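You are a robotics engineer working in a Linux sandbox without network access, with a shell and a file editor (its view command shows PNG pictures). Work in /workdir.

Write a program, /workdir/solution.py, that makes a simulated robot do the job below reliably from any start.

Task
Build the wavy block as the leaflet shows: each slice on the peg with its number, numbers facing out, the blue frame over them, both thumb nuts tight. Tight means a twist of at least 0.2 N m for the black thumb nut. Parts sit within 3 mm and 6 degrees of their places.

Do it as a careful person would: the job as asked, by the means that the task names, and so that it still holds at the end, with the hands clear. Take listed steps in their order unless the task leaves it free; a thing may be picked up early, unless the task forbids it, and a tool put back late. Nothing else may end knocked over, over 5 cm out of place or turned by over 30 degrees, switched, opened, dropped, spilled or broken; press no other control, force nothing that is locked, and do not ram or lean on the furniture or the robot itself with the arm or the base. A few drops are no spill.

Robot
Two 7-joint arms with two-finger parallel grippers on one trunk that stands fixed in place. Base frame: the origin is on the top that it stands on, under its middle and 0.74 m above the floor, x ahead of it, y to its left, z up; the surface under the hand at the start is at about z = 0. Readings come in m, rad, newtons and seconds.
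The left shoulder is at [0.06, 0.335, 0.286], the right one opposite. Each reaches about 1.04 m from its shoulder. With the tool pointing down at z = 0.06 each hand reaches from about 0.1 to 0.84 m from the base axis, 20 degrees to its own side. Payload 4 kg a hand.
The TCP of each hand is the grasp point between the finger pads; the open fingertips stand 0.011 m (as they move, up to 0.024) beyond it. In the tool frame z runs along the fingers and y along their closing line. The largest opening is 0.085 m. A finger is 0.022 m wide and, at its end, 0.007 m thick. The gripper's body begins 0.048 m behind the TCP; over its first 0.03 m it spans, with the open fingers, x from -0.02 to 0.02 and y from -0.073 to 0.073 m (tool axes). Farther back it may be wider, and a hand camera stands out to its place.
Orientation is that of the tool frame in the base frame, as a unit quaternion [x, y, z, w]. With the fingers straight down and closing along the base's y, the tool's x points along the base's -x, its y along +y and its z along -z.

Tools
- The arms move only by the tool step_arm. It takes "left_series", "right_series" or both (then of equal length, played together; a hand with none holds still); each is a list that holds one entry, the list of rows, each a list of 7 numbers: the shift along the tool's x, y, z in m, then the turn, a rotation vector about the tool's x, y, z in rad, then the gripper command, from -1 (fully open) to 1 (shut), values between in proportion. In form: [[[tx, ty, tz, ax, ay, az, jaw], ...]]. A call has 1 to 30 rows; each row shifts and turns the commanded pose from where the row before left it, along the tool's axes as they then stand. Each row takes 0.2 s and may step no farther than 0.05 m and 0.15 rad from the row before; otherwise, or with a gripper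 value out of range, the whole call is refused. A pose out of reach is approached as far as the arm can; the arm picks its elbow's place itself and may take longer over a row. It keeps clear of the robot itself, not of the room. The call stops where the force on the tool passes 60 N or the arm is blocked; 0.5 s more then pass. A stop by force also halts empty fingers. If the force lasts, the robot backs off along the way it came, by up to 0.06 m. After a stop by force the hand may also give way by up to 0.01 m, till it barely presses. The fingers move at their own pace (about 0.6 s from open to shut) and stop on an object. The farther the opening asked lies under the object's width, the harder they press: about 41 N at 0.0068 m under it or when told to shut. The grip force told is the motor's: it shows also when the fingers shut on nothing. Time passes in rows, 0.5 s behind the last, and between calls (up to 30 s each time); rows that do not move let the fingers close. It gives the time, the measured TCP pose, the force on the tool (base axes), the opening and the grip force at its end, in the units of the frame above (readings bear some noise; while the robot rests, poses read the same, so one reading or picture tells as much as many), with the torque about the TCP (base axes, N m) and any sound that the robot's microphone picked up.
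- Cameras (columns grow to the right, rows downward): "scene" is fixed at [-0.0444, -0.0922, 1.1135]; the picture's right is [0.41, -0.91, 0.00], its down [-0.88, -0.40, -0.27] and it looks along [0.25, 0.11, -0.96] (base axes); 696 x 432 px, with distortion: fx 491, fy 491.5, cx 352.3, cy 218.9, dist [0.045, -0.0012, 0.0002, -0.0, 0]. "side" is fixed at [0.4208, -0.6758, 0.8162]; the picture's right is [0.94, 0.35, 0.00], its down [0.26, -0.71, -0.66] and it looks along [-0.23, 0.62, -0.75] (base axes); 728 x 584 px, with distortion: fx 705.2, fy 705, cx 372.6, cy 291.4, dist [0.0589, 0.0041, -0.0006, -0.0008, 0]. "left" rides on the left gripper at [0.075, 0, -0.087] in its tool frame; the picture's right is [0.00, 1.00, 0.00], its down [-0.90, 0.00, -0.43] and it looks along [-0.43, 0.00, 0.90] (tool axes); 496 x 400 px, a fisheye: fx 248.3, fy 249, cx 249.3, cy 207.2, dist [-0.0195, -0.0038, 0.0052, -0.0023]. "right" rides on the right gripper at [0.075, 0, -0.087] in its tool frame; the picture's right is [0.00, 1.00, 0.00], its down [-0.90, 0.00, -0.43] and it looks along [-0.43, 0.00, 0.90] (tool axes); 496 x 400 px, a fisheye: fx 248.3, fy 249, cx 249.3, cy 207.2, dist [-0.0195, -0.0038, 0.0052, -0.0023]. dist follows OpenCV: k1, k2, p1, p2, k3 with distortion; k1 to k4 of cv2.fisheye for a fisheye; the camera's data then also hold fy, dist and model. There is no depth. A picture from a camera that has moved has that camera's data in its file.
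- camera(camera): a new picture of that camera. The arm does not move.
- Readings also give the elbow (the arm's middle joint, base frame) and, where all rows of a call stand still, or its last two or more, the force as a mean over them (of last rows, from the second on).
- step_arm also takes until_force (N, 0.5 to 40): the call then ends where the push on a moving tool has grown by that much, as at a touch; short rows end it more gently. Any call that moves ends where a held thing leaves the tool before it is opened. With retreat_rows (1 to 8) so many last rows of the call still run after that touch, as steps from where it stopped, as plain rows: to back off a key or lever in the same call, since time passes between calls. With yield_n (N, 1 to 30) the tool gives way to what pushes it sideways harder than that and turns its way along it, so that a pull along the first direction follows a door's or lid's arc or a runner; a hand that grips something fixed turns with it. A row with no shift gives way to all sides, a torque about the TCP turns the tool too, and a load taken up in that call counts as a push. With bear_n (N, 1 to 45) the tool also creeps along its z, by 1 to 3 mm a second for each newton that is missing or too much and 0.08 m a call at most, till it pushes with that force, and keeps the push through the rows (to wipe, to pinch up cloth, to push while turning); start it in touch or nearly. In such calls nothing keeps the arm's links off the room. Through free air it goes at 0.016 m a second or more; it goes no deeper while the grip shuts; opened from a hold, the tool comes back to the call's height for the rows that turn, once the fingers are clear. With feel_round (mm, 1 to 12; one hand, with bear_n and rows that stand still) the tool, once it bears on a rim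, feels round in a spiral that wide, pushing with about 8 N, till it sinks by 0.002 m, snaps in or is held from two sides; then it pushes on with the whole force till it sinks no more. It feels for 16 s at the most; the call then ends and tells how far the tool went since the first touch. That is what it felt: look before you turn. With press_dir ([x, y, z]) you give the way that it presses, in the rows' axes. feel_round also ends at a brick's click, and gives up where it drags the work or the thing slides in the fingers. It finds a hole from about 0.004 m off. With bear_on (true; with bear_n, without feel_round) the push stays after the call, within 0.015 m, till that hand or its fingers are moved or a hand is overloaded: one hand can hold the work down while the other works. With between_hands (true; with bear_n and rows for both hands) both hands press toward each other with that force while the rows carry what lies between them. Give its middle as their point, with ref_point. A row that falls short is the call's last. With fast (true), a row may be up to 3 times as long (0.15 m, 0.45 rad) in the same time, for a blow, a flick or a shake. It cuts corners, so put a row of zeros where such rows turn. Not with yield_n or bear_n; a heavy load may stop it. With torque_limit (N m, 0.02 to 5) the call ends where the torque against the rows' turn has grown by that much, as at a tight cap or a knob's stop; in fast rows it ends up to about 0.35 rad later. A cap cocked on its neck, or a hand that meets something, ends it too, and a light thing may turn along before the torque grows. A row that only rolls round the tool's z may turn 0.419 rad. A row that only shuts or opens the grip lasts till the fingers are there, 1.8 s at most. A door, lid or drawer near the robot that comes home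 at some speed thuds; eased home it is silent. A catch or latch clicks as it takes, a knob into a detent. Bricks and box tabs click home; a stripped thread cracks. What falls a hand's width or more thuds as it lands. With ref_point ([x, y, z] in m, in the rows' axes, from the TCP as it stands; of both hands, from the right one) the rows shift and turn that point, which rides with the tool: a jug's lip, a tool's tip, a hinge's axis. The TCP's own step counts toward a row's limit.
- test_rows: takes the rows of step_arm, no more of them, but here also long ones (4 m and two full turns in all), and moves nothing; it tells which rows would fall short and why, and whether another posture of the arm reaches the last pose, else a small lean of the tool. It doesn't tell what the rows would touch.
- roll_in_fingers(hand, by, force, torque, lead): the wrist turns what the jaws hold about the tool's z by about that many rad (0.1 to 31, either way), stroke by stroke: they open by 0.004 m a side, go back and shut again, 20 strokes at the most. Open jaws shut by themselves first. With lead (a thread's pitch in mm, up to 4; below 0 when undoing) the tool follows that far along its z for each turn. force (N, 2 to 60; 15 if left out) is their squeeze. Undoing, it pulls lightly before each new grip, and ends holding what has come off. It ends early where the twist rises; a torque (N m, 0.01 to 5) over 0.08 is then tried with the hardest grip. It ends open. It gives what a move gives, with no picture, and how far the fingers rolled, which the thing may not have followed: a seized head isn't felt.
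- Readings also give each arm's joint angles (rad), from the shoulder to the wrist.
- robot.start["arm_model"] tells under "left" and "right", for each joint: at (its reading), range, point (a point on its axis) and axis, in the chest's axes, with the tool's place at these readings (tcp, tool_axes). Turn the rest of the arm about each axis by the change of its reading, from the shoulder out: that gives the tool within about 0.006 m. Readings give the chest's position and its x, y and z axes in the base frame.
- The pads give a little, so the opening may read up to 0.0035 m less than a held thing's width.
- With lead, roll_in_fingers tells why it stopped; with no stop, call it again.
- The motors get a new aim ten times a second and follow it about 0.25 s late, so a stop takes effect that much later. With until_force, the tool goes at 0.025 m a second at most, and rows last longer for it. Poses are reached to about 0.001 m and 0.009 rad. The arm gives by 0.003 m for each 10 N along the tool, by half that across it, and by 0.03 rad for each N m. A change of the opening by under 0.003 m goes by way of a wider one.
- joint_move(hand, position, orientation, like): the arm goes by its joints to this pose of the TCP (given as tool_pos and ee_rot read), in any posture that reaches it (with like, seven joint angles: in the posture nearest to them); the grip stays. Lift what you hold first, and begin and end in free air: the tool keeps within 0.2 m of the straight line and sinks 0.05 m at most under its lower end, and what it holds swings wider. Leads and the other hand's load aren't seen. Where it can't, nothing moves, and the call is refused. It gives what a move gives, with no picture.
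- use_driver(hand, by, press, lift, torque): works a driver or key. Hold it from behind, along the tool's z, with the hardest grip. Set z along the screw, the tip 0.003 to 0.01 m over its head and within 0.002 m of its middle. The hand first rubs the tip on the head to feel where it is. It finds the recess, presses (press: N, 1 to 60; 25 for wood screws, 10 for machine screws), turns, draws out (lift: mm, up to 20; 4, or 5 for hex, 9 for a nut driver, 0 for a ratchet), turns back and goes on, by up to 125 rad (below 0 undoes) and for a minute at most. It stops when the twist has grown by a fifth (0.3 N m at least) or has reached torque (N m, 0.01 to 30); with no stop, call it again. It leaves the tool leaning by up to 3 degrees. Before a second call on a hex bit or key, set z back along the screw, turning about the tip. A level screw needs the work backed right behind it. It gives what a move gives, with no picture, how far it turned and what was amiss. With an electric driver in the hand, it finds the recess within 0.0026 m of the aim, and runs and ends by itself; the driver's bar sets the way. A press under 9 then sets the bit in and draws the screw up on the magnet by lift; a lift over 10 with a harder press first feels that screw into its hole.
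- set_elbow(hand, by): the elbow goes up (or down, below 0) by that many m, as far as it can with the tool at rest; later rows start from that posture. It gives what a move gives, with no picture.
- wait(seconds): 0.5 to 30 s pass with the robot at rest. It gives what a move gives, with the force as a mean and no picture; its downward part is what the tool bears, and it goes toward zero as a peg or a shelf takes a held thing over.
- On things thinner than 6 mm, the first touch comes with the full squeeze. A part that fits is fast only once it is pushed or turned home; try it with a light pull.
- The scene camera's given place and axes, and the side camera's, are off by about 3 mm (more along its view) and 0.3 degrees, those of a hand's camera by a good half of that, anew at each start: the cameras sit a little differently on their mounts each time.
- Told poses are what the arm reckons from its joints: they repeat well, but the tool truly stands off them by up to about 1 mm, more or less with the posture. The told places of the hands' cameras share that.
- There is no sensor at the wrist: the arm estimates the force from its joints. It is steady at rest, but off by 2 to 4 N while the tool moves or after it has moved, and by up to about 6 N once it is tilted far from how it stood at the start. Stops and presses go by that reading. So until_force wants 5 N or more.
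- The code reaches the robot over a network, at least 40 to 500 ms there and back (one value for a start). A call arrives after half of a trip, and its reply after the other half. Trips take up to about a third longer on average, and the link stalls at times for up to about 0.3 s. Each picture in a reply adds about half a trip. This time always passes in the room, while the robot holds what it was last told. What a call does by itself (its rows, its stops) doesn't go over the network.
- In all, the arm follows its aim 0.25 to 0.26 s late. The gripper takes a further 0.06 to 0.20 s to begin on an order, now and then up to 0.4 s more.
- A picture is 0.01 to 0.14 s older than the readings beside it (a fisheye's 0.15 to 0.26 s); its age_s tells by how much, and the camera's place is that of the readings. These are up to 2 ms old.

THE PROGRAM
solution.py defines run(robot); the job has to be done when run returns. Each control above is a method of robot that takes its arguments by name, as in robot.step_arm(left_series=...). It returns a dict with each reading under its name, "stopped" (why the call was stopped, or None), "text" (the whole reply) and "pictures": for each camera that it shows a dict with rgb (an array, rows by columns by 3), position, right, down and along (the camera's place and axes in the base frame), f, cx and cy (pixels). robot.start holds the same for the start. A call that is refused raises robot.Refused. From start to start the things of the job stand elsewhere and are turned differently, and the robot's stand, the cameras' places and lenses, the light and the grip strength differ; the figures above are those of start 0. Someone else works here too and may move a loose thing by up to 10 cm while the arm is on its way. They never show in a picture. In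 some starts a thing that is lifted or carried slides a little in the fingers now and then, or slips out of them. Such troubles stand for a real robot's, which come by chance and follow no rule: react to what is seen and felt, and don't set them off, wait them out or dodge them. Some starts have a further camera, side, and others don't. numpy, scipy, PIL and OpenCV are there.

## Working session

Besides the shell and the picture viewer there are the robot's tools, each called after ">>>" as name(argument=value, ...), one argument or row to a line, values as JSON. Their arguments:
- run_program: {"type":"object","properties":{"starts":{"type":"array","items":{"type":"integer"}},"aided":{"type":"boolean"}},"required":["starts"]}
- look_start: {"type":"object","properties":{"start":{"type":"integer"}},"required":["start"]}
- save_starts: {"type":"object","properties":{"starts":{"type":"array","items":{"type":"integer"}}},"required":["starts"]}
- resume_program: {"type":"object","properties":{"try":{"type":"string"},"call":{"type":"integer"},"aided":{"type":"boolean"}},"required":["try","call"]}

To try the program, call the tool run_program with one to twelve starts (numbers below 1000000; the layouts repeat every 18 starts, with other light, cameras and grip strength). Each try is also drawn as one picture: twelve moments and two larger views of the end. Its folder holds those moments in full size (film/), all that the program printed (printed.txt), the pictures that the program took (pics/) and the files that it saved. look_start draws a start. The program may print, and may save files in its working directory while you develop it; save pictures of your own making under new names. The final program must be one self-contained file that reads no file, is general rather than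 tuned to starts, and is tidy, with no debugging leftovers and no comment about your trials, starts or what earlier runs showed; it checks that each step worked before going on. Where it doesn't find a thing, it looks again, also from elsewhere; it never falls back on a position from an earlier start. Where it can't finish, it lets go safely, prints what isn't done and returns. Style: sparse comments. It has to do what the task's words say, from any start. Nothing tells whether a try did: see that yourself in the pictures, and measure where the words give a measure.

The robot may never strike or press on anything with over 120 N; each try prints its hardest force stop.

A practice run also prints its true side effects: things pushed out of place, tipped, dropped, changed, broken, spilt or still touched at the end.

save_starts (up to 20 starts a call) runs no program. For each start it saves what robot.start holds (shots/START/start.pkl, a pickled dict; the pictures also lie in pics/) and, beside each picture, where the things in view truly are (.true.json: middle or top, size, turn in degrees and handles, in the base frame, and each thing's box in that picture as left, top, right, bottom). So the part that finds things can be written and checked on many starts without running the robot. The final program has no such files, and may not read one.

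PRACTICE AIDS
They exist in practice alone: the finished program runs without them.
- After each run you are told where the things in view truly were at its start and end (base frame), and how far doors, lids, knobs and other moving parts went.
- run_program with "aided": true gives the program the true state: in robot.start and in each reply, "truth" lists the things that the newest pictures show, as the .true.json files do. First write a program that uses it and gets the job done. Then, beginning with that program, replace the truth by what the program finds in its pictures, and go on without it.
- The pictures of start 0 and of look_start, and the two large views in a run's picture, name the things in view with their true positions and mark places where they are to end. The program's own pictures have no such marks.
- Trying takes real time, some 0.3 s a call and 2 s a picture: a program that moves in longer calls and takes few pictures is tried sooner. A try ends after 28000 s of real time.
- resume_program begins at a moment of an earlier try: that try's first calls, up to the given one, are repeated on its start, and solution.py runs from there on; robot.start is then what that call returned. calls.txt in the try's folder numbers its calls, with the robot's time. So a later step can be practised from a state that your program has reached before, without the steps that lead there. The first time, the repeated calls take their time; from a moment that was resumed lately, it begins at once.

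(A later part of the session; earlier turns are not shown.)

```bash
cd /workdir; cat src/i_job.py
```

```text
# ---------------------------------------------------------------- the job

IN_HAND = np.array([0.01, 0.003, 0.01, 0.05, 0.2, 0.05])
PLATE_PLAY = np.array([0.001, 0.001, 0.001, 0.004, 0.004, 0.004])
PEGS = {n: pose(X * (n - 4.5) * PITCH * MM) for n in SLICES}
FRAME_SEAT = pose(Z * FOOT * MM)
NUT_SEATS = [pose(np.array([side * STUD, 0, FOOT + FRAME_HEIGHT]) * MM) for side in (-1, 1)]
# Its bevelled edges make a slice look this much farther from the camera than it is.
BEVEL = pose((-0.0008, 0, -0.0006))
# The twists are well over the 0.2 N m asked for, since the arm feels them only roughly.
NUT_SNUG, NUT_TORQUE, NUT_TIGHT, NUT_OPENING = 0.3, 0.4, 0.25, 0.034
ATTEMPTS = 12


class Changed(Trouble):
    """The thing is not where, or not what, the plan took it for."""


class Job:
    def __init__(self, robot):
        self.scene = Scene()
        self.rig = Rig(robot, self.scene)
        self.planner = Planner(self.rig)
        self.plate_for = {}
        self.tight = set()

    @property
    def plate(self):
        return self.scene.of("plate")[0]

    def build(self):
        for camera in ("scene", *HANDS):
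            self.scene.see(self.rig.read(camera, self.rig.state["pictures"][camera]))
        self.search(lambda: self.scene.of("plate") and self.scene.of("leaflet"))
        if not self.scene.of("plate"):
            raise Hopeless("the base plate was not found")
        for hand in HANDS:
            self.persist(self.calibrate, hand)
        self.search(lambda: not self.scene.missing())
        for number in SLICES:
            self.persist(self.add_slice, number)
        self.persist(self.add_frame)
        self.persist(self.add_nuts)
        for hand in HANDS:
            self.rig.line(hand, raised(self.rig.aim[hand], max(0.22 - self.rig.tool(hand)[2, 3], 0)))

    def persist(self, step, *arguments):
        for attempt in range(ATTEMPTS):
            try:
                if attempt:
                    self.free_hands()
                while self.scene.fallen:
                    self.hunt(self.scene.fallen.pop())
                return step(*arguments)
            except Trouble as trouble:
                print(f"setback: {trouble}")
        raise Hopeless("too many setbacks")

    def undone(self):
        placed = [t.number or t.kind for t in self.scene.things if t.home is not None]
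        left = [f"slice {n}" for n in SLICES if n not in placed] + ["the frame"] * ("frame" not in placed)
        return left + ["a thumb nut"] * (len(NUT_SEATS) - len(self.tight))

    # Looking

    def look(self, camera, focus=None):
        picture = self.rig.picture(camera)
        self.scene.see(picture, focus)
        return picture

    def lookouts(self):
        """Tool poses from which the hands' cameras cover the table."""
        views = [(0.3, 0.0, 0.0), (0.3, 0.9, 0.0), (0.3, -0.8, 0.0), (0.35, 0.4, np.pi), (0.35, -0.5, np.pi),
                 (0.27, 1.7, 0.0), (0.4, -1.1, 0.6), (0.3, 0.5, 1.6), (0.3, -0.4, -1.6)]
        for (radius, bearing, camera), (hand, side) in itertools.product(views, zip(HANDS, (1, -1))):
            place = self.rig.arms[hand].shoulder * (1, 1, 0) + radius * turn(Z * side * bearing) @ X
            yield hand, tool_down(place + Z * 0.3, side * (bearing + camera))

    def survey(self, near=None):
        """Pictures from one place after another, the nearest first."""
        views = list(self.lookouts())
        if near is not None:
            hand = min(HANDS, key=lambda h: np.linalg.norm(self.rig.tool(h)[:3, 3] - near))
            views.sort(key=lambda view: np.linalg.norm(view[1][:3, 3] - near))
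            views[:0] = [(hand, tool_down((*near[:2], 0.2), yaw_of(self.rig.tool(hand)) + yaw)) for yaw in steps(2)]
        for hand, T in views:
            q, cost = self.rig.posture(hand, [T], (WIDEST,))
            if cost < np.inf and self.rig.try_to_go(hand, q):
                yield self.rig.picture(hand)
                yield self.rig.picture("scene")

    def search(self, found, near=None):
        if not found():
            for picture in self.survey(near):
                self.scene.see(picture)
                if found():
                    return

    def circle(self, place):
        """Close pictures of a place from up to three sides."""
        options = {hand: [] for hand in HANDS}
        for hand, yaw, (height, back) in itertools.product(HANDS, steps(9), ((0.15, 0.02), (0.2, 0.08))):
            q, cost = self.rig.posture(hand, [tool_down((*place[:2], height), yaw) @ pose(X * back)], (WIDEST,))
            options[hand] += [(cost + 8 * back, yaw, q)] * bool(cost < np.inf)
        hand = max(HANDS, key=lambda h: sum(np.exp(-option[0]) for option in options[h]))
        pictures, sides = [], []
        for _, yaw, q in sorted(options[hand], key=lambda option: option[0]):
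            if len(sides) < 3 and all(abs(wrap(yaw - side)) > 1.3 for side in sides) and self.rig.try_to_go(hand, q):
                pictures.append(self.rig.picture(hand))
                sides.append(yaw)
        return pictures

    def hunt(self, kind):
        """Looks for a thing that may have fallen or been knocked over, and closely at whatever could be it."""
        scene, near = self.scene, self.scene.last_seen
        absent = [n for n in SLICES if all(t.number != n for t in scene.of("slice"))] or list(SLICES)
        hunt = Hunt(scene, kind, {"slice": [SLICES[n] for n in absent], "frame": [FRAME], "nut": [NUT]}[kind])
        clues, checked = [], []
        for count, picture in enumerate(self.survey(near)):
            scene.review(picture)
            clues += hunt.clues(picture)
            for merit, place in sorted(clues, key=lambda clue: -clue[0]):
                if merit > 0.78 - 0.02 * count and all(np.linalg.norm(place - other) > 0.03 for other in checked):
                    checked.append(place)
                    pictures = self.circle(place)
                    thing = len(pictures) > 1 and hunt.locate(pictures, place)
                    if thing:
                        thing.votes[[n - 1 for n in SLICES if SLICES[n] is thing.shape]] = 0.05
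                        scene.things.append(thing)
                        return self.look("scene")

    def find(self, kind, number=None):
        def candidates():
            return [t for t in self.scene.of(kind) if t.loose and t.number == number]

        if not candidates():
            self.look("scene")
            self.search(candidates, self.scene.last_seen)
        for _ in range(2):
            if not candidates():
                self.hunt(kind)
        if not candidates():
            raise Hopeless(f"{kind} {number} was not found" if number else f"no {kind} was found")
        return min(candidates(), key=lambda t: (t.astray, t.blur))

    def calibrate(self, hand):
        """Measures the plate, and the camera's seat on the hand, from four sides."""
        rig, plate, postures = self.rig, self.plate, []
        for yaw in steps(4):
            options = [plate.T @ pose((shift, 0, 0.12)) @ flat(0, 0, yaw) @ tool_down(-0.02 * X, 0) for shift in (0, 0.04, -0.04)]
            options = [rig.posture(hand, [T], (WIDEST,)) for T in options]
            postures += [q for q, cost in options if cost < np.inf][:1]
        if len(postures) < 3:
            raise Trouble(f"the {hand} hand cannot reach over the plate")
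        postures.sort(key=lambda q: q[6], reverse=bool(rig.joints(hand)[6] > 0))
        rig.make_room(hand, postures)
        pictures = []
        for q in postures:
            rig.travel(hand, q)
            pictures.append(rig.picture(hand) if pictures else self.look(hand))
        rough = flat(*plate.T[:2, 3], yaw_of(plate.T), PLATE_TOP * MM)
        T, mount, support = fit_mount(rough, pictures, self.scene.others(plate))
        if support < 0.7:
            raise Trouble(f"the {hand} camera does not see the plate clearly")
        plate.T, plate.blur, self.plate_for[hand], rig.mount[hand] = T, 0.0, T, mount
        self.look("scene")

    def adopt(self, hand):
        """The arms disagree a little on where things are; takes this one's word."""
        self.plate.T = self.plate_for[hand]
        for thing in self.scene.things:
            if thing.home is not None:
                thing.T = self.plate.T @ thing.home

    def plate_in(self, picture):
        T, support, _ = fit(PLATE, self.plate.T, [picture], PLATE_PLAY, (3, 2, 1.5), self.scene.others(self.plate))
        return T if support > 0.45 else self.plate.T

    # Taking and letting go

    def fetch(self, thing, plan):
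        rig, hand, hold = self.rig, plan.hand, plan.grasp
        self.adopt(hand)
        planned, number = thing.T, thing.number
        rig.go(hand, plan.pick, hold.opening)
        self.look(hand, thing)
        shift, angle = gap(planned, thing.T)
        if thing not in self.scene.things or thing.number != number or shift > 0.02 or angle > 0.25:
            raise Changed(f"the {thing.kind} is not as it seemed")
        if self.planner.reach(hand, thing, thing.T, hold)[1] == np.inf:
            raise Changed(f"no room for the hand at the {thing.kind}")
        fingers = hand_balls(hold.opening)
        lowest = (apply(thing.T @ hold.pose, fingers[:, :3])[:, 2] - fingers[:, 3]).min()
        top = apply(thing.T, box_rim(thing.shape.hull))[..., 2].max()
        gently = {"until_force": 10}
        for height in (min(top + 0.008 - lowest, 0.06), 0):
            if not rig.line(hand, over(thing.T @ hold.pose, height), **(gently if thing.astray or not height else {})):
                raise Trouble(f"the fingers met something over the {thing.kind}")
            planned, picture = thing.T, rig.picture(hand)
            self.scene.follow(thing, picture, True)
            shift, angle = gap(planned, thing.T)
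            if thing not in self.scene.things or shift > 0.004 or angle > 0.08 + 0.2 * thing.astray:
                raise Changed(f"the {thing.kind} has moved")
        rig.grip(hand, 0)
        if abs(rig.width(hand) - hold.width) > 0.003:
            rig.grip(hand, hold.opening)
            raise Trouble(f"the fingers did not close on the {thing.kind} as they should")
        how = {"until_force": 15} if thing.astray else {}
        thing.hand, thing.grip, thing.hold = hand, inv(hold.pose), hold
        if not rig.line(hand, over(rig.aim[hand], HOVER), **how):
            raise Trouble(f"the {thing.kind} is caught on something")

    def measure_grip(self, thing, picture):
        """Finds where the thing sits in the fingers, in case it has slid."""
        tool, best = picture.tool, (None, -1.0)
        slides = [(0, 0, 0)] + sorted(itertools.product((0, -0.005, 0.005), (0, 0.005, 0.01), (0, -0.17, 0.17)),
                                      key=lambda slide: np.count_nonzero(slide))[1:]
        for x, z, angle in slides:
            T, support, _ = fit(thing.shape, tool @ twist([x, 0, z, 0, angle, 0]) @ thing.grip, [picture], IN_HAND,
                                others=self.scene.others(thing, self.plate), axes=tool[:3, :3])
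            best = max(best, (T, support - 0.06 * any((x, z, angle))), key=lambda result: result[1])
            if best[1] > 0.66:
                break
        if best[1] < 0.45:
            return False
        thing.T, thing.grip = best[0], inv(tool) @ best[0]
        return True

    def release(self, thing, T):
        rig, hand = self.rig, thing.hand
        thing.hand, thing.T, thing.blur = None, T, 0.001
        rig.grip(hand, min(thing.hold.opening, thing.hold.width + 0.014))
        rig.line(hand, raised(rig.aim[hand], HOVER))

    def set_down(self, thing, spot, place):
        rig, hand = self.rig, thing.hand
        rig.go(hand, place)
        picture = self.look(hand)
        if rig.room_distance(apply(spot, thing.shape.balls[:, :3]), floor=-1).min() < 0.018:
            raise Changed("the free spot is taken")
        if thing.kind != "nut":
            self.measure_grip(thing, picture)
        rig.line(hand, raised(spot, 0.015) @ inv(thing.grip))
        if thing.kind != "nut":
            self.measure_grip(thing, rig.picture(hand))
        rig.line(hand, raised(spot, 0.008) @ inv(thing.grip))
        rig.line(hand, raised(rig.aim[hand], -0.012), step=0.003, until_force=6)
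        self.release(thing, spot)

    def pull_clear(self, thing):
        """Draws the thing out of a tight place and finds it again; tells whether there was a way to do so."""
        rig, way = self.rig, self.planner.pull(thing)
        if way is None:
            return False
        hand, q, touch, shift = way
        self.adopt(hand)
        rig.go(hand, q, 0)
        if rig.line(hand, drawn_back(touch, 0.012), until_force=8):
            rig.line(hand, raised(touch, -0.008), step=0.002, until_force=6)
        if rig.state["stopped"]:
            rig.line(hand, raised(rig.aim[hand], -0.001))
            rig.line(hand, pose(shift) @ rig.aim[hand], step=0.005, until_force=20)
            thing.T = pose((rig.tool(hand) - touch)[:3, 3] * (1, 1, 0)) @ thing.T
        rig.line(hand, drawn_back(rig.aim[hand]))
        self.scene.forget(thing)
        self.hunt(thing.kind)
        return True

    def free_hands(self):
        """Lifts the hands clear and sets down what they hold."""
        rig = self.rig
        for hand in HANDS:
            thing, rise = rig.held(hand), 0.13 - rig.tool(hand)[2, 3]
            rig.aim[hand] = rig.tool(hand)
            if rise > 0.02 and not rig.line(hand, over(rig.aim[hand], rise), step=0.02, until_force=15) and thing:
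                self.release(thing, rig.tool(hand) @ thing.grip)
            elif thing:
                hold = thing.hold._replace(pose=inv(thing.grip))
                spot, place = self.planner.setting_down(hand, thing, hold)
                if spot is None:
                    raise Trouble(f"no free spot for the {thing.kind}")
                self.set_down(thing, spot, place)

    def bring(self, kind, number, homes):
        """Gets the thing into a hand and over its home on the plate."""
        for _ in range(ATTEMPTS):
            thing = self.find(kind, number)
            plan = self.planner.plan(thing, homes)
            if plan is None and self.pull_clear(thing):
                continue
            plan = plan or self.planner.clearing(thing)
            if plan is None:
                self.scene.forget(thing)
                raise Trouble(f"neither hand can get at the {kind}")
            home = inv(self.plate.T) @ plan.goal
            if self.take(plan):
                if plan.final:
                    self.rig.go(plan.hand, plan.place)
                    return thing, home
                self.set_down(plan.thing, plan.goal, plan.place)
        raise Trouble(f"the {kind} could not be picked up")

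    def take(self, plan):
        """Tells whether the thing is in the hand; if it was not as planned, the scene is brought up to date."""
        thing, failures = plan.thing, self.planner.failures[plan.hand]
        tool = thing.T @ plan.grasp.pose
        try:
            self.fetch(thing, plan)
            return True
        except Changed as change:
            print(f"planning anew: {change}")
            failures.append((tool, 0.2))
        except Trouble:
            failures.append((tool, 2.0))
            raise
        self.free_hands()
        if thing.astray and thing not in self.scene.things:
            self.hunt(thing.kind)
        else:
            self.look(plan.hand)
        return False

    # Fitting

    def sight(self, thing, home):
        """The thing's home as the hand's camera sees it, and the commanded tool pose in the thing's frame."""
        picture = self.rig.picture(thing.hand)
        if not self.measure_grip(thing, picture):
            raise Trouble(f"the {thing.kind} cannot be made out in the fingers")
        shift, angle = gap(inv(thing.grip), thing.hold.pose)
        if angle > 0.4 or shift > 0.015:
            raise Trouble(f"the {thing.kind} has slid too far in the fingers")
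        goal = self.plate_in(picture) @ home @ (BEVEL if thing.kind == "slice" else np.eye(4))
        return goal, inv(thing.T) @ self.rig.aim[thing.hand]

    def line_up(self, thing, home, height):
        for _ in range(3):
            goal, tool = self.sight(thing, home)
            error = untwist(inv(goal @ pose(Z * height)) @ thing.T)
            self.rig.line(thing.hand, goal @ pose(Z * height) @ tool)
            if np.linalg.norm(error[:2]) < 0.0012 and np.linalg.norm(error[3:]) < 0.02:
                break

    def press_home(self, thing, home, height):
        """Lowers the lined-up thing from the given height and tells whether it has come to sit on its home."""
        rig, hand = self.rig, thing.hand
        seated = rig.tool(hand)[2, 3] - height
        rig.line(hand, raised(rig.aim[hand], -height - 0.003), step=0.003, until_force=9)
        if rig.tool(hand)[2, 3] > seated + 0.002:
            rig.feel(hand)
        goal, _ = self.sight(thing, home)
        error = untwist(inv(goal) @ thing.T)
        return np.abs(error[:3]).max() < 0.002 and np.linalg.norm(error[3:]) < 0.06

    def seat(self, thing, home, height):
        for _ in range(4):
            self.line_up(thing, home, height)
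            if self.press_home(thing, home, height):
                break
            rise = height - (inv(self.plate.T @ home) @ thing.T)[2, 3]
            self.rig.line(thing.hand, raised(self.rig.aim[thing.hand], max(rise, 0.002)))
        else:
            raise Trouble(f"the {thing.kind} does not go onto its place")
        hand = thing.hand
        self.release(thing, self.plate.T @ home)
        picture = self.rig.picture(hand)
        goal = self.plate_in(picture) @ home
        others = self.scene.others(thing, self.plate)
        fits = [fit(thing.shape, goal, [picture], ANYHOW, reaches, others) for reaches in ((5, 3, 2, 1.5), (2, 1.5))]
        T, support, _ = max(fits, key=lambda result: result[1])
        shift, angle = gap(goal, T)
        if support < 0.4 or shift > 0.003 or angle > 0.08:
            thing.T = T
            raise Trouble(f"the {thing.kind} did not stay on its place")
        thing.home = home

    def add_slice(self, number):
        thing, home = self.bring("slice", number, [PEGS[number]])
        goal, tool = self.sight(thing, home)
        self.rig.line(thing.hand, goal @ pose((0.004, 0, 0.08)) @ tool)
        self.rig.line(thing.hand, goal @ pose((0.003, 0, 0.013)) @ tool, until_force=10)
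        self.seat(thing, home, 0.011)

    def add_frame(self):
        thing, home = self.bring("frame", None, [FRAME_SEAT])
        self.line_up(thing, home, 0.067)
        if not self.rig.line(thing.hand, raised(self.rig.aim[thing.hand], -0.041), until_force=9):
            raise Trouble("the frame does not pass over the slices")
        self.seat(thing, home, 0.026)

    # The nuts

    def measure_nut(self, nut, picture):
        shift, contrast = find_hole(picture, picture.tool @ nut.grip, (0.007, 0.007))
        if contrast < 0.1:
            raise Trouble("the nut cannot be made out in the fingers")
        nut.grip = nut.grip @ pose(shift)
        nut.T = picture.tool @ nut.grip

    def start_nut(self, nut, home):
        """Sets the nut on its stud, turns it and tells whether the thread holds against a light pull."""
        rig, hand = self.rig, nut.hand
        tip = home @ pose(Z * (STUD_TOP - FOOT - FRAME_HEIGHT) * MM)
        rig.line(hand, self.plate.T @ tip @ pose(Z * 0.022) @ inv(nut.grip))
        for height in (0.012, 0.005):
            picture = rig.picture(hand)
            self.measure_nut(nut, picture)
            above = self.plate_in(picture) @ tip @ pose(Z * height) @ inv(nut.T) @ rig.aim[hand]
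            if not rig.line(hand, above, step=0.005, until_force=8):
                raise Trouble("the nut meets something over the stud")
        rig.line(hand, raised(rig.aim[hand], -0.011), step=0.002, until_force=6)
        rig.twirl(hand, nut.grip[:3, 3])
        started = rig.tool(hand)[2, 3]
        rig.line(hand, raised(rig.aim[hand], 0.007), step=0.001, until_force=7)
        return rig.tool(hand)[2, 3] < started + 0.003

    def screw(self, nut, hand, standoff, **how):
        """Turns the nut on its stud for a while, from a height over the frame; tells the twist at which that ended."""
        rig, place = self.rig, apply(self.plate.T @ nut.home, Z * standoff)
        rig.line(hand, tool_down(place, yaw_of(rig.tool(hand))), step=0.005, until_force=10)
        return rig.roll(hand, **how)

    def tighten(self, nut, hand):
        """Runs the nut down, then takes it deeper between the fingers and twists it with the hardest grip."""
        rig, twists = self.rig, []
        rig.grip(hand, NUT_OPENING)
        while len(twists) < 3 and not any(twists):
            twists.append(self.screw(nut, hand, 0.031, by=31, force=20, torque=NUT_SNUG, lead=1.0))
        if self.nut_height(nut, rig.picture(hand)) < 0.004:
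            for torque in (NUT_TORQUE, NUT_SNUG, NUT_SNUG):
                twists.append(self.screw(nut, hand, 0.0275, by=4, force=60, torque=torque))
                if twists[-1] >= NUT_SNUG:
                    break
            if max(twists) >= NUT_TIGHT:
                self.tight.add(nut)
        rig.line(hand, raised(rig.aim[hand], HOVER))

    def nut_height(self, nut, picture):
        """How far the nut on a stud stands above the frame."""
        seat, heights = self.plate_in(picture) @ nut.home, np.arange(-0.002, 0.011, 0.0005)
        return heights[np.argmax([find_hole(picture, raised(seat, h), (0.0003, 0.0003))[1] for h in heights])]

    def add_nuts(self):
        def started():
            return [t for t in self.scene.of("nut") if t.home is not None]

        while len(started()) < len(NUT_SEATS):
            nut, home = self.bring("nut", None, [s for s in NUT_SEATS if all(gap(t.home, s)[0] > 0.01 for t in started())])
            hand = nut.hand
            if not self.start_nut(nut, home):
                raise Trouble("the nut's thread did not catch")
            nut.hand, nut.home, nut.T = None, home, self.plate.T @ home
            self.tighten(nut, hand)
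        for nut in set(started()) - self.tight:
            placings = {hand: self.planner.placing(hand, nut, [nut.home]) for hand in HANDS}
            hand = min(HANDS, key=lambda h: placings[h][0])
            self.adopt(hand)
            self.rig.go(hand, placings[hand][1], NUT_OPENING)
            self.tighten(nut, hand)
        if len(self.tight) < len(NUT_SEATS):
            raise Trouble("a nut does not get tight")


def run(robot):
    job = Job(robot)
    for part in (job.build, job.free_hands):
        try:
            part()
        except Exception as trouble:
            print(f"giving up: {trouble}")
    print("not done: " + ", ".join(job.undone()) if job.undone() else "the block is built")
```

```bash
cd /workdir; ls runs/028_start75 | grep -v pkl | head -20; cat runs/028_start75/printed.txt | tail; sed -n 476,560p runs/028_start75/log.txt | cut -c1-260
```

```text
calls.txt
film
film.png
log.txt
pics
printed.txt
solution.py
the block is built
   #282 526.2 step_arm left {'until_force': 8} p=[0.2889, -0.0545, 0.0726] F=[-1.6, -0.3, 0.7] w=0.0255 q7=-2.066  
   #283 528.1 step_arm left {'until_force': 6} p=[0.2894, -0.0546, 0.0675] F=[-1.3, -0.9, 1.8] w=0.0255 q7=-2.063 stopped in row 6 (left hand): TOUCH's line, as far along as the tool got 
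   #284 535.2 step_arm left {'bear_n': 5, 'torque_limit': 0.3} p=[0.2906, -0.0541, 0.0664] F=[-1.9, 2.2, 6.1] w=0.0252 q7=1.318  
   #285 537.1 step_arm left {'until_force': 7} p=[0.2906, -0.0541, 0.0665] F=[-0.9, 0.6, -0.2] w=0.0252 q7=1.316 stopped in row 6 (left hand): TOUCH's line, as far along as the tool got 
   #286 538.3 step_arm left  p=[0.2904, -0.0546, 0.0667] F=[-1.6, 0.0, 1.0] w=0.0343 q7=1.316  
   #287 539.2 step_arm left {'until_force': 10} p=[0.2887, -0.0543, 0.064] F=[-1.4, 0.3, 0.8] w=0.0343 q7=1.312  
   #288 599.9 roll_in_fingers left {'torque': 0.3, 'by': 31, 'force': 20, 'lead': 1.0} p=[0.29, -0.0539, 0.0614] F=[-1.1, 0.6, 1.1] w=0.0384 q7=2.806  {'fingers rolled': 14.137, 'strokes': 6}
   #289 600.8 step_arm left {'until_force': 10} p=[0.2898, -0.0536, 0.0644] F=[-1.1, 1.1, 0.9] w=0.0384 q7=2.822  
   #290 672.1 roll_in_fingers left {'torque': 0.3, 'by': 31, 'force': 20, 'lead': 1.0} p=[0.2897, -0.0543, 0.0618] F=[-0.6, 0.6, -0.6] w=0.0384 q7=2.826  {'fingers rolled': 15.708, 'strokes': 6}
   #291 673.0 step_arm left {'until_force': 10} p=[0.2891, -0.0537, 0.0643] F=[-0.6, 0.5, -0.9] w=0.0384 q7=2.829  
   #292 733.1 roll_in_fingers left {'torque': 0.3, 'by': 31, 'force': 20, 'lead': 1.0} p=[0.2902, -0.0538, 0.0634] F=[-0.3, 1.7, 0.8] w=0.0391 q7=0.12 the twist at the wrist rose to the torque asked for {'fingers rolled': 7.837, 'strokes': 6}
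   picture p100 left (#293) cpu=61
     plate [-0.1 0.1 -0.0 | 0.0 0.0 0.0] support 0.78
NUT HEIGHT 0.5
   #294 734.4 step_arm left {'until_force': 10} p=[0.2894, -0.0535, 0.0608] F=[-0.4, 0.7, 1.0] w=0.0391 q7=0.117  
   #295 756.2 roll_in_fingers left {'torque': 0.4, 'by': 4, 'force': 60} p=[0.2895, -0.054, 0.0624] F=[-0.5, 0.3, 0.6] w=0.0394 q7=0.747  {'fingers rolled': 3.997, 'strokes': 3}
   #296 757.1 step_arm left {'until_force': 10} p=[0.2895, -0.0541, 0.0598] F=[0.2, 0.5, 0.9] w=0.0394 q7=0.745  
   #297 790.0 roll_in_fingers left {'torque': 0.3, 'by': 4, 'force': 60} p=[0.2904, -0.0538, 0.0611] F=[-0.8, -0.3, 1.5] w=0.0381 q7=1.463  {'fingers rolled': 3.997, 'strokes': 4}
   #298 790.9 step_arm left {'until_force': 10} p=[0.2887, -0.0532, 0.0603] F=[-0.3, -0.5, 1.1] w=0.0381 q7=1.452  
   #299 824.9 roll_in_fingers left {'torque': 0.3, 'by': 4, 'force': 60} p=[0.29, -0.0541, 0.0614] F=[-0.5, -0.5, 0.8] w=0.0391 q7=2.367  {'fingers rolled': 3.997, 'strokes': 4}
   #300 826.3 step_arm left  p=[0.2895, -0.0538, 0.1516] F=[-1.0, -0.4, 1.8] w=0.0391 q7=2.484  
PLAN nut(0.393,0.260,-0) right [0.0252 5.236  0.     0.     0.     0.     0.    ] final=True goal=[0.29   0.1745] q=[ 1.0555  1.0669  0.      0.7009  0.0006  1.3727 -2.1028] -> [ 1.141   0.7121  0.      1.3351 -0.0001  1.0942  1.9975]
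   #301 829.0 joint_move left  p=[0.3844, 0.3014, 0.2677] F=[-0.1, -0.5, 0.4] w=0.0391 q7=2.482  
   #302 831.4 joint_move left  p=[0.217, 0.4361, 0.3689] F=[-0.8, 0.5, 0.9] w=0.0391 q7=2.461  
   #303 832.6 step_arm right  p=[0.3933, -0.4315, 0.3235] F=[0.6, -0.3, -1.4] w=0.0452 q7=-2.553  
   #304 835.3 joint_move right  p=[0.5611, -0.1287, 0.2605] F=[0.7, 0.4, -2.1] w=0.0452 q7=-2.323  
   #305 837.9 joint_move right  p=[0.3925, 0.2601, 0.1176] F=[0.7, -0.9, 0.1] w=0.0452 q7=-2.112  
   picture p101 right (#306) cpu=62
     hole [-0.2  0.2  0. ] contrast 1.11
     follow nut(0.393,0.260,-0) moved [-0.3 0.3 0.0 | -0.0 -0.0 0.0] there=True support 0.62
   #307 840.9 step_arm right  p=[0.3926, 0.2606, 0.0462] F=[0.1, -0.2, -2.7] w=0.0452 q7=-2.112  
   picture p102 right (#308) cpu=63
     hole [-0.2  0.2  0. ] contrast 1.22
     follow nut(0.393,0.260,0) moved [-0.1 -0.6 0.0 | -0.0 -0.0 0.0] there=True support 0.58
   #309 842.5 step_arm right {'until_force': 10} p=[0.3921, 0.2596, 0.0266] F=[0.2, -0.3, -1.5] w=0.0452 q7=-2.112  
   picture p103 right (#310) cpu=63
     hole [-0.2  0.2  0. ] contrast 1.23
     follow nut(0.392,0.260,0) moved [-0.2 0.2 0.1 | -0.0 -0.0 0.0] there=True support 0.43
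   #311 844.4 step_arm right  p=[0.3922, 0.26, 0.0275] F=[-0.1, -0.1, -0.7] w=0.0258 q7=-2.112  
   #312 845.7 step_arm right  p=[0.3921, 0.2591, 0.1174] F=[1.9, 0.1, -3.1] w=0.0258 q7=-2.107  
   #313 858.2 joint_move right  p=[0.2891, 0.1745, 0.1504] F=[-0.3, 0.4, -1.1] w=0.0258 q7=1.97  
   #314 859.3 step_arm right  p=[0.2912, 0.1738, 0.0916] F=[0.7, 0.6, -2.5] w=0.0258 q7=1.963  
   picture p104 right (#315) cpu=63
     hole [-1.2  1.4  0. ] contrast 0.92
     plate [0.1 -0.3 0.6 | -0.0 -0.0 0.0] support 0.86
   #316 860.6 step_arm right {'until_force': 8} p=[0.289, 0.1738, 0.0816] F=[0.8, 1.2, -2.2] w=0.0258 q7=1.983  
   picture p105 right (#317) cpu=63
     hole [0. 0. 0.] contrast 0.88
     plate [0.1 -0.7 0.5 | -0.0 -0.0 0.1] support 0.85
   #318 861.9 step_arm right {'until_force': 8} p=[0.2888, 0.1735, 0.0738] F=[-0.1, 0.3, -2.3] w=0.0258 q7=1.981  
   #319 864.2 step_arm right {'until_force': 6} p=[0.2892, 0.1739, 0.0673] F=[0.3, -0.5, -2.7] w=0.0258 q7=1.979 stopped in row 6 (right hand): TOUCH's line, as far along as the tool got 
   #320 871.6 step_arm right {'bear_n': 5, 'torque_limit': 0.3} p=[0.2909, 0.1728, 0.066] F=[0.1, -1.5, 5.8] w=0.0258 q7=-1.627  
   #321 873.8 step_arm right {'until_force': 7} p=[0.2909, 0.1728, 0.066] F=[1.4, 1.4, -2.3] w=0.0258 q7=-1.628 stopped in row 8 (right hand): TOUCH's line, as far along as the tool got 
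   #322 874.9 step_arm right  p=[0.2909, 0.1729, 0.0661] F=[1.8, 1.7, -1.1] w=0.034 q7=-1.628  
   #323 875.7 step_arm right {'until_force': 10} p=[0.2929, 0.1735, 0.0644] F=[1.0, 1.9, -1.4] w=0.034 q7=-1.628  
   #324 935.6 roll_in_fingers right {'torque': 0.3, 'by': 31, 'force': 20, 'lead': 1.0} p=[0.2897, 0.174, 0.062] F=[0.8, 0.2, -0.6] w=0.0388 q7=-2.948  {'fingers rolled': 13.788, 'strokes': 5}
   #325 936.4 step_arm right {'until_force': 10} p=[0.2919, 0.1734, 0.0639] F=[0.1, -0.6, -0.1] w=0.0388 q7=-2.95  
   #326 1015.9 roll_in_fingers right {'torque': 0.3, 'by': 31, 'force': 20, 'lead': 1.0} p=[0.2897, 0.1741, 0.0633] F=[1.1, 0.3, -1.5] w=0.0394 q7=-1.45 it turns too hard, or the strokes slip, at about 0.18 N m {'fingers rolled': 13.422, 'strokes': 7}
   picture p106 right (#327) cpu=64
     plate [0.2 -0.4 -0.2 | 0.0 -0.0 0.0] support 0.86
NUT HEIGHT 2.0
   #328 1017.1 step_arm right {'until_force': 10} p=[0.2922, 0.1739, 0.061] F=[0.3, 0.9, -0.4] w=0.0394 q7=-1.454  
   #329 1043.1 roll_in_fingers right {'torque': 0.4, 'by': 4, 'force': 60} p=[0.2902, 0.1743, 0.0602] F=[1.3, 0.9, -1.2] w=0.0388 q7=-2.143  {'fingers rolled': 3.997, 'strokes': 3}
   #330 1043.9 step_arm right {'until_force': 10} p=[0.2916, 0.1733, 0.0611] F=[1.1, 1.0, -1.8] w=0.0388 q7=-2.14  
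   #331 1088.8 roll_in_fingers right {'torque': 0.3, 'by': 4, 'force': 60} p=[0.2899, 0.1751, 0.0618] F=[0.3, -0.5, -0.4] w=0.0388 q7=-3.065  {'fingers rolled': 3.997, 'strokes': 5}
   #332 1089.6 step_arm right {'until_force': 10} p=[0.2922, 0.1734, 0.0608] F=[0.3, -1.0, -0.6] w=0.0388 q7=-3.051  
   #333 1123.2 roll_in_fingers right {'torque': 0.3, 'by': 4, 'force': 60} p=[0.2898, 0.174, 0.0614] F=[1.5, -0.4, -2.5] w=0.0388 q7=-1.206  {'fingers rolled': 3.997, 'strokes': 3}
   #334 1124.8 step_arm right  p=[0.2895, 0.1738, 0.152] F=[0.5, 1.3, -1.3] w=0.0388 q7=-1.258  
   #335 1126.0 step_arm right  p=[0.2894, 0.1739, 0.1517] F=[0.6, 0.7, -1.0] w=0.0337 q7=-1.258  
   #336 1136.1 joint_move right  p=[0.2919, 0.1738, 0.1506] F=[0.4, -0.2, -0.7] w=0.034 q7=1.97  
   #337 1137.0 step_arm right  p=[0.2918, 0.1738, 0.1506] F=[0.1, -0.3, -0.7] w=0.034 q7=1.97  
   #338 1141.2 step_arm right {'until_force': 10} p=[0.292, 0.1736, 0.0638] F=[3.2, 2.2, 0.7] w=0.0337 q7=1.969  
   #339 1176.5 roll_in_fingers right {'torque': 0.3, 'by': 31, 'force': 20, 'lead': 1.0} p=[0.2905, 0.1732, 0.0647] F=[0.1, 0.3, -2.1] w=0.0388 q7=-1.794 the twist at the wrist rose to the torque asked for {'fingers rolled': 7.33, 'strokes': 4}
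   picture p107 right (#340) cpu=64
     plate [-0.1 -0.6 -0.2 | 0.0 -0.0 0.0] support 0.88
NUT HEIGHT 1.5
   #341 1177.7 step_arm right {'until_force': 10} p=[0.2918, 0.1736, 0.0603] F=[-1.2, 0.9, -2.8] w=0.0388 q7=-1.791  
   #342 1201.0 roll_in_fingers right {'torque': 0.4, 'by': 4, 'force': 60} p=[0.2906, 0.1785, 0.0621] F=[1.3, 1.4, -1.5] w=0.0391 q7=-2.674  {'fingers rolled': 3.997, 'strokes': 2}
   #343 1202.0 step_arm right {'until_force': 10} p=[0.292, 0.1741, 0.0606] F=[1.3, 2.2, -0.9] w=0.0391 q7=-2.662  
   #344 1226.3 roll_in_fingers right {'torque': 0.3, 'by': 4, 'force': 60} p=[0.2902, 0.175, 0.0607] F=[0.9, 0.5, -0.6] w=0.0394 q7=0.154 the twist at the wrist rose to the torque asked for {'fingers rolled': 0.314, 'strokes': 2}
   #345 1227.7 step_arm right  p=[0.2902, 0.175, 0.1516] F=[0.0, -0.8, -1.1] w=0.0394 q7=0.18  
   #346 1228.5 step_arm left  p=[0.2174, 0.4362, 0.3688] F=[-0.9, 0.8, 1.1] w=0.0391 q7=2.457  
   #347 1229.9 step_arm right  p=[0.2902, 0.1756, 0.2207] F=[1.6, 0.0, -0.1] w=0.0394 q7=0.201  
the block is built
```

```bash
cd /workdir; cat src/g_rig.py
```

```text
# ---------------------------------------------------------------- moving without touching

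class Trouble(Exception):
    """A step did not go as planned."""


class Refusal(Trouble):
    """The robot would not take a command."""


class Hopeless(Exception):
    """There is no use in trying again."""


TIME_ALLOWED = 3000
SELF_MARGIN, TRAVEL_MARGIN, TRAVEL_FLOOR = 0.006, 0.012, 0.063
PARKED = [(0.1, 1.7), (-0.3, 1.9), (0.35, 1.3), (-0.6, 1.9)]
POSTURES = [(swivel, flip) for flip in (False, True) for swivel in (0.0, 0.45, -0.45, 0.9, -0.9)]


class Rig:
    """The robot, with what is known of the room around it."""

    def __init__(self, robot, scene):
        self.robot, self.scene, self.state = robot, scene, dict(robot.start)
        chest = np.array(self.state["chest position"], float)
        self.arms = {h: Arm(self.state["arm_model"][h], chest) for h in HANDS}
        self.aim = {h: self.tool(h) for h in HANDS}
        self.opening = dict.fromkeys(HANDS, WIDEST)
        self.mount = {camera: np.eye(4) for camera in ("scene", *HANDS)}
        self.random = np.random.default_rng(0)
        self.deadline = self.state["time_s"] + TIME_ALLOWED

    def joints(self, hand):
        return np.array(self.state[hand + "_joint angles"], float)

    def tool(self, hand):
        return pose(self.state[hand + "_tool_pos"], Rotation.from_quat(self.state[hand + "_ee_rot"]).as_matrix())

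    def width(self, hand):
        return float(np.clip(self.state[hand + "_gripper_width"], 0, WIDEST))

    def force(self, hand):
        return np.array(self.state[hand + "_ft_force"], float)

    def held(self, hand):
        return next((t for t in self.scene.things if t.hand == hand), None)

    def body(self, hand):
        centres, radii = self.arms[hand].balls(self.joints(hand), self.width(hand))
        return np.c_[centres[0], radii]

    # Clearance and postures

    def room_distance(self, points, skip=(), floor=0.0):
        low, high = self.scene.table + [(-0.2, -0.2), (0.0, 0.2)]
        distance = np.minimum(points[..., 2] - floor, np.minimum(points[..., :2] - low, high - points[..., :2]).min(-1))
        for thing in self.scene.things:
            if thing.hand is None and thing not in skip:
                shape = thing.shape
                rough = box_distance(points, thing.T, np.array([[shape.low, shape.high]]))
                for reach, boxes in ((0.04, shape.hull), (0.012, shape.skin)):
                    near = rough < reach
                    if near.any():
                        rough[near] = box_distance(points[near], thing.T, boxes)
                distance = np.minimum(distance, rough)
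        return distance

    def room_for(self, thing, points):
        """How far the thing's points, set down like this, would be from all else that stands on the table."""
        distances = self.room_distance(points, [thing], -1), stand_distance(points), self.scene.clutter_distance(points)
        return np.min(distances, axis=0).min(-1)

    def clearance(self, hand, q, opening, load=None, skip=(), floor=0.0, other=True):
        centres, radii = self.arms[hand].balls(q, opening, load)
        points, size = centres[:, UPPER_BALLS:], radii[UPPER_BALLS:]
        distance = np.minimum(self.room_distance(points, skip, floor), stand_distance(points) - SELF_MARGIN) - size
        own = ball_distance(centres[:, ARM_BALLS:], centres[:, :UPPER_BALLS], radii[:UPPER_BALLS]) - radii[ARM_BALLS:]
        mast = rod_distance(centres[:, :UPPER_BALLS], *ROBOT_RODS[1]) - radii[:UPPER_BALLS]
        least = np.min([distance.min(1), own.min(1), mast.min(1)], axis=0)
        if other:
            body = self.body(other_hand(hand))
            least = np.minimum(least, (ball_distance(centres, body[:, :3], body[:, 3]) - radii).min(1) - 0.015)
        return least

    def load(self, hand):
        thing = self.held(hand)
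        return None if thing is None else np.c_[apply(thing.grip, thing.shape.balls[:, :3]), thing.shape.balls[:, 3]]

    def posture(self, hand, poses, openings, skip=(), margin=0.001, near=None):
        """The best joint angles for the first of these poses from which the rest follow in a straight move.

        Returns the angles and their cost, which is infinite where there are none."""
        arm, count = self.arms[hand], len(poses)
        swivel, flip = np.repeat(POSTURES, count, axis=0).T
        q, slack = arm.inverse(np.tile(poses, (len(POSTURES), 1, 1)), swivel, flip > 0)
        q, slack = q.reshape(-1, count, 7), slack.reshape(-1, count).min(1)
        good = (slack > 0.08) & (np.abs(q[..., 5]).min(1) > 0.15) & (np.ptp(q, axis=1).max(1) < 1.0)
        if not good.any():
            return None, np.inf
        q, slack = q[good], slack[good]
        room = np.min([self.clearance(hand, q.reshape(-1, 7), opening, skip=skip, other=False).reshape(-1, count)
                       for opening in openings], axis=(0, 2))
        centres, radii = arm.balls(q.reshape(-1, 7), max(openings))
        crowding = np.maximum(radii - self.scene.clutter_distance(centres), 0).reshape(len(q), -1).max(1)
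        start = self.joints(hand) if near is None else near
        cost = 0.15 * np.abs(q[:, 0] - start).max(1) + 0.6 * np.abs(q[:, 0, 2]) + 0.5 * (q[:, 0, 5] < 0)
        cost += 5 * np.maximum(0.25 - slack, 0) + 60 * np.maximum(0.012 - room, 0) + 3 * (crowding / 0.01) ** 2
        cost[room < margin] = np.inf
        return q[cost.argmin(), 0], cost.min()

    def parking(self, hand, work):
        """Postures, the best first, in which this arm leaves room for the other one to go through the given ones."""
        busy = self.arms[other_hand(hand)]
        path = np.concatenate([np.linspace(a, b, 5) for a, b in zip([self.joints(other_hand(hand)), *work], work)])
        centres, sizes = busy.balls(path[2:], WIDEST)
        now, side = self.joints(hand), 1 if hand == "left" else -1
        stops = np.array([(side * bearing, lean, 0, bend, 0, np.pi - lean - bend, 0)
                          for bearing in np.arange(-0.3, 2.2, 0.3) for lean, bend in PARKED]) * self.arms[hand].signs
        stops[:, 6] = now[6]
        stops = np.r_[[now], stops[self.clearance(hand, stops, self.width(hand), floor=0.15) > 0.03]]
        own, radii = self.arms[hand].balls(stops, self.width(hand))
        room = ball_distance(own, centres.reshape(-1, 3), np.tile(sizes, len(centres))) - radii
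        cost = 0.15 * np.abs(stops - now).max(1) + 0.1 * (np.arange(len(stops)) > 0)
        cost += 8 * (np.maximum(0.12 - room[:, :ARM_BALLS], 0).sum(1) + 3 * np.maximum(0.12 - room[:, ARM_BALLS:], 0).max(1))
        at_work = busy.balls(work, WIDEST)[0]
        fits = (ball_distance(own, at_work.reshape(-1, 3), np.tile(sizes, len(at_work))) - radii).min(1) > 0.02
        return stops[fits][np.argsort(cost[fits])]

    def route(self, hand, goal):
        arm, start = self.arms[hand], self.joints(hand)
        opening, load = self.width(hand), self.load(hand)
        ends = self.clearance(hand, [start, goal], opening, load, floor=TRAVEL_FLOOR)

        def free(a, b):
            q = np.linspace(a, b, int(np.abs(a - b).max() / 0.04) + 3)
            margin = np.full(len(q), TRAVEL_MARGIN)
            for end, room in zip((start, goal), ends):
                margin = np.minimum(margin, room - 0.002 + 0.04 * np.abs(q - end).max(1))
            return (self.clearance(hand, q, opening, load, floor=TRAVEL_FLOOR) > margin).all()

        if free(start, goal):
            return [goal]
        tools = arm.forward([start, goal])[0]
        out, back = [], []
        for spread in (0.15, 0.3, 0.5, 0.8):
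            stops = start + self.random.uniform(0, 1, (40, 1)) * (goal - start)
            stops += self.random.normal(0, spread, stops.shape)
            for q, T in zip((start, goal), tools):
                lifts = [pose(self.random.normal(0, 0.1 * spread, 3) + Z * 0.25 * spread) @ T for _ in range(6)]
                stops = np.r_[stops, arm.inverse(lifts, q[2], q[5] < 0)[0]]
            stops = stops[arm.slack(stops) > 0.05]
            stops = stops[self.clearance(hand, stops, opening, load, floor=TRAVEL_FLOOR) > 0.025]
            for stop in sorted(stops, key=lambda s: np.linalg.norm(s - start) + np.linalg.norm(s - goal))[:25]:
                first, second = free(start, stop), free(stop, goal)
                if first and second:
                    return [stop, goal]
                out += [stop] * bool(first)
                back += [stop] * bool(second)
            for a, b in sorted(itertools.product(out, back), key=lambda pair: np.linalg.norm(pair[0] - pair[1]))[:30]:
                if free(a, b):
                    return [a, b, goal]
        raise Trouble(f"no free way for the {hand} hand")

    # Commands

    def call(self, control, **arguments):
        if self.state["time_s"] > self.deadline:
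            self.deadline = np.inf
            raise Hopeless("the job takes too long")
        try:
            reply = getattr(self.robot, control)(**arguments)
        except self.robot.Refused as refusal:
            raise Refusal(f"{control} was refused: {refusal}") from None
        self.state.update(reply)
        for thing in self.scene.things:
            if thing.hand and self.width(thing.hand) < thing.hold.width - 0.008:
                hand, thing.T = thing.hand, self.tool(thing.hand) @ thing.grip
                self.scene.forget(thing)
                self.scene.fallen.append(thing.kind)
                self.aim[hand] = self.tool(hand)
                raise Trouble(f"the {thing.kind} slipped out of the fingers")
        return reply

    def jaw(self, hand):
        return float(1 - 2 * self.opening[hand] / WIDEST)

    def settle(self, hand, aim):
        """Notes where the hand was sent, or where it is if it did not get there; tells whether it did."""
        shift, angle = gap(aim, self.tool(hand))
        arrived = not self.state["stopped"] and shift < 0.006 and angle < 0.05
        self.aim[hand] = aim if arrived else self.tool(hand)
        return arrived

    def rows(self, hand, T, count):
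        start = self.aim[hand]
        shift, spin_by = (T[:3, 3] - start[:3, 3]) / count, untwist(inv(start) @ T)[3:] / count
        return [[*((start[:3, :3] @ turn(spin_by * i)).T @ shift).tolist(), *spin_by.tolist(), self.jaw(hand)]
                for i in range(count)]

    def line(self, hand, T, step=0.03, **how):
        shift, angle = gap(self.aim[hand], T)
        count = min(30, int(max(shift / step, angle / 0.12)) + 1)
        self.call("step_arm", **{hand + "_series": [self.rows(hand, T, count)]}, **how)
        return self.settle(hand, T)

    def grip(self, hand, opening):
        self.opening[hand] = float(np.clip(opening, 0, WIDEST))
        self.call("step_arm", **{hand + "_series": [self.rows(hand, self.aim[hand], 1)]})

    def feel(self, hand):
        """Feels round for the hole and pushes the held thing in."""
        self.call("step_arm", **{hand + "_series": [self.rows(hand, self.aim[hand], 2)]}, bear_n=12, feel_round=3)
        self.aim[hand] = self.tool(hand)

    def twirl(self, hand, axis_point):
        """Turns the hand clockwise about a line along its z, as far as the wrist allows, while it bears down lightly."""
        arm = self.arms[hand]
        count = min(30, int((arm.range[6, 1] - 0.3 - self.joints(hand)[6] * arm.signs[6]) / 0.14))
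        rows = [[0, 0, 0, 0, 0, 0.14, self.jaw(hand)]] * max(count, 1)
        self.call("step_arm", **{hand + "_series": [rows]}, bear_n=5, torque_limit=0.3, ref_point=axis_point.tolist())
        self.aim[hand] = self.tool(hand)

    def roll(self, hand, torque, **how):
        """Turns what is between the fingers; tells the twist at which that ended, or zero if none was felt."""
        stopped = self.call("roll_in_fingers", hand=hand, torque=torque, **how)["stopped"] or ""
        self.aim[hand], self.opening[hand] = self.tool(hand), self.width(hand)
        slipping = re.search(r"about ([0-9.]+) N m", stopped)
        return float(slipping[1]) if slipping else torque * ("torque" in stopped)

    def swing(self, hand, q):
        """Goes to the posture in one joint move, or in halves where that would stray or is refused."""
        start = self.joints(hand)
        path = self.arms[hand].forward(np.linspace(start, q, 21))[0]
        points, T = path[:, :3, 3], path[-1]
        if (np.linalg.norm(points - np.linspace(points[0], points[-1], 21), axis=1).max() < 0.14
                and points[:, 2].min() > min(points[0, 2], points[-1, 2]) - 0.035):
            try:
                self.call("joint_move", hand=hand, position=T[:3, 3].tolist(), like=q.tolist(),
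                          orientation=Rotation.from_matrix(T[:3, :3]).as_quat().tolist())
                if not self.settle(hand, T):
                    raise Trouble(f"the {hand} arm stopped on its way: {self.state['stopped']}")
                return
            except Refusal:
                if np.abs(q - start).max() < 0.3:
                    raise
        self.swing(hand, (start + q) / 2)
        self.swing(hand, q)

    def travel(self, hand, q):
        if np.abs(q - self.joints(hand)).max() > 0.004:
            for stop in self.route(hand, q):
                self.swing(hand, stop)

    def make_room(self, hand, work):
        """Parks the other arm clear of the given postures of this one."""
        other = other_hand(hand)
        for stop in self.parking(other, work)[:4]:
            try:
                return self.travel(other, stop)
            except Trouble:
                continue
        raise Trouble(f"the {other} arm cannot make room")

    def go(self, hand, q, opening=None):
        self.make_room(hand, [q])
        if opening is not None and abs(opening - self.width(hand)) > 0.003:
            self.grip(hand, opening)
        self.travel(hand, q)

    def try_to_go(self, hand, q):
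        try:
            self.go(hand, q, WIDEST)
        except Trouble:
            return False
        return True

    def picture(self, camera):
        return self.read(camera, self.call("camera", camera=camera)["pictures"][camera])

    def read(self, camera, data):
        rods = [np.c_[np.linspace(a, b, 30), np.full(30, radius + 0.002)] for a, b, radius in ROBOT_RODS]
        bracket = np.c_[np.linspace((-0.09, 0, 0.09), (0.055, 0, 0.09), 8), np.full(8, 0.034)]
        bodies = [self.body(hand) for hand in HANDS]
        for hand, body in zip(HANDS, bodies):
            body[:, 3] += np.where((np.arange(len(body)) < ARM_BALLS) | (hand != camera), 0.014, 0.001)
        picture = Picture(data, np.concatenate([*rods, bracket, *bodies]), camera if camera in HANDS else None)
        picture.T = picture.told @ self.mount[camera]
        for thing in self.scene.things:
            if thing.hand:
                thing.T = (picture.tool if thing.hand == camera else self.tool(thing.hand)) @ thing.grip
        return picture
```

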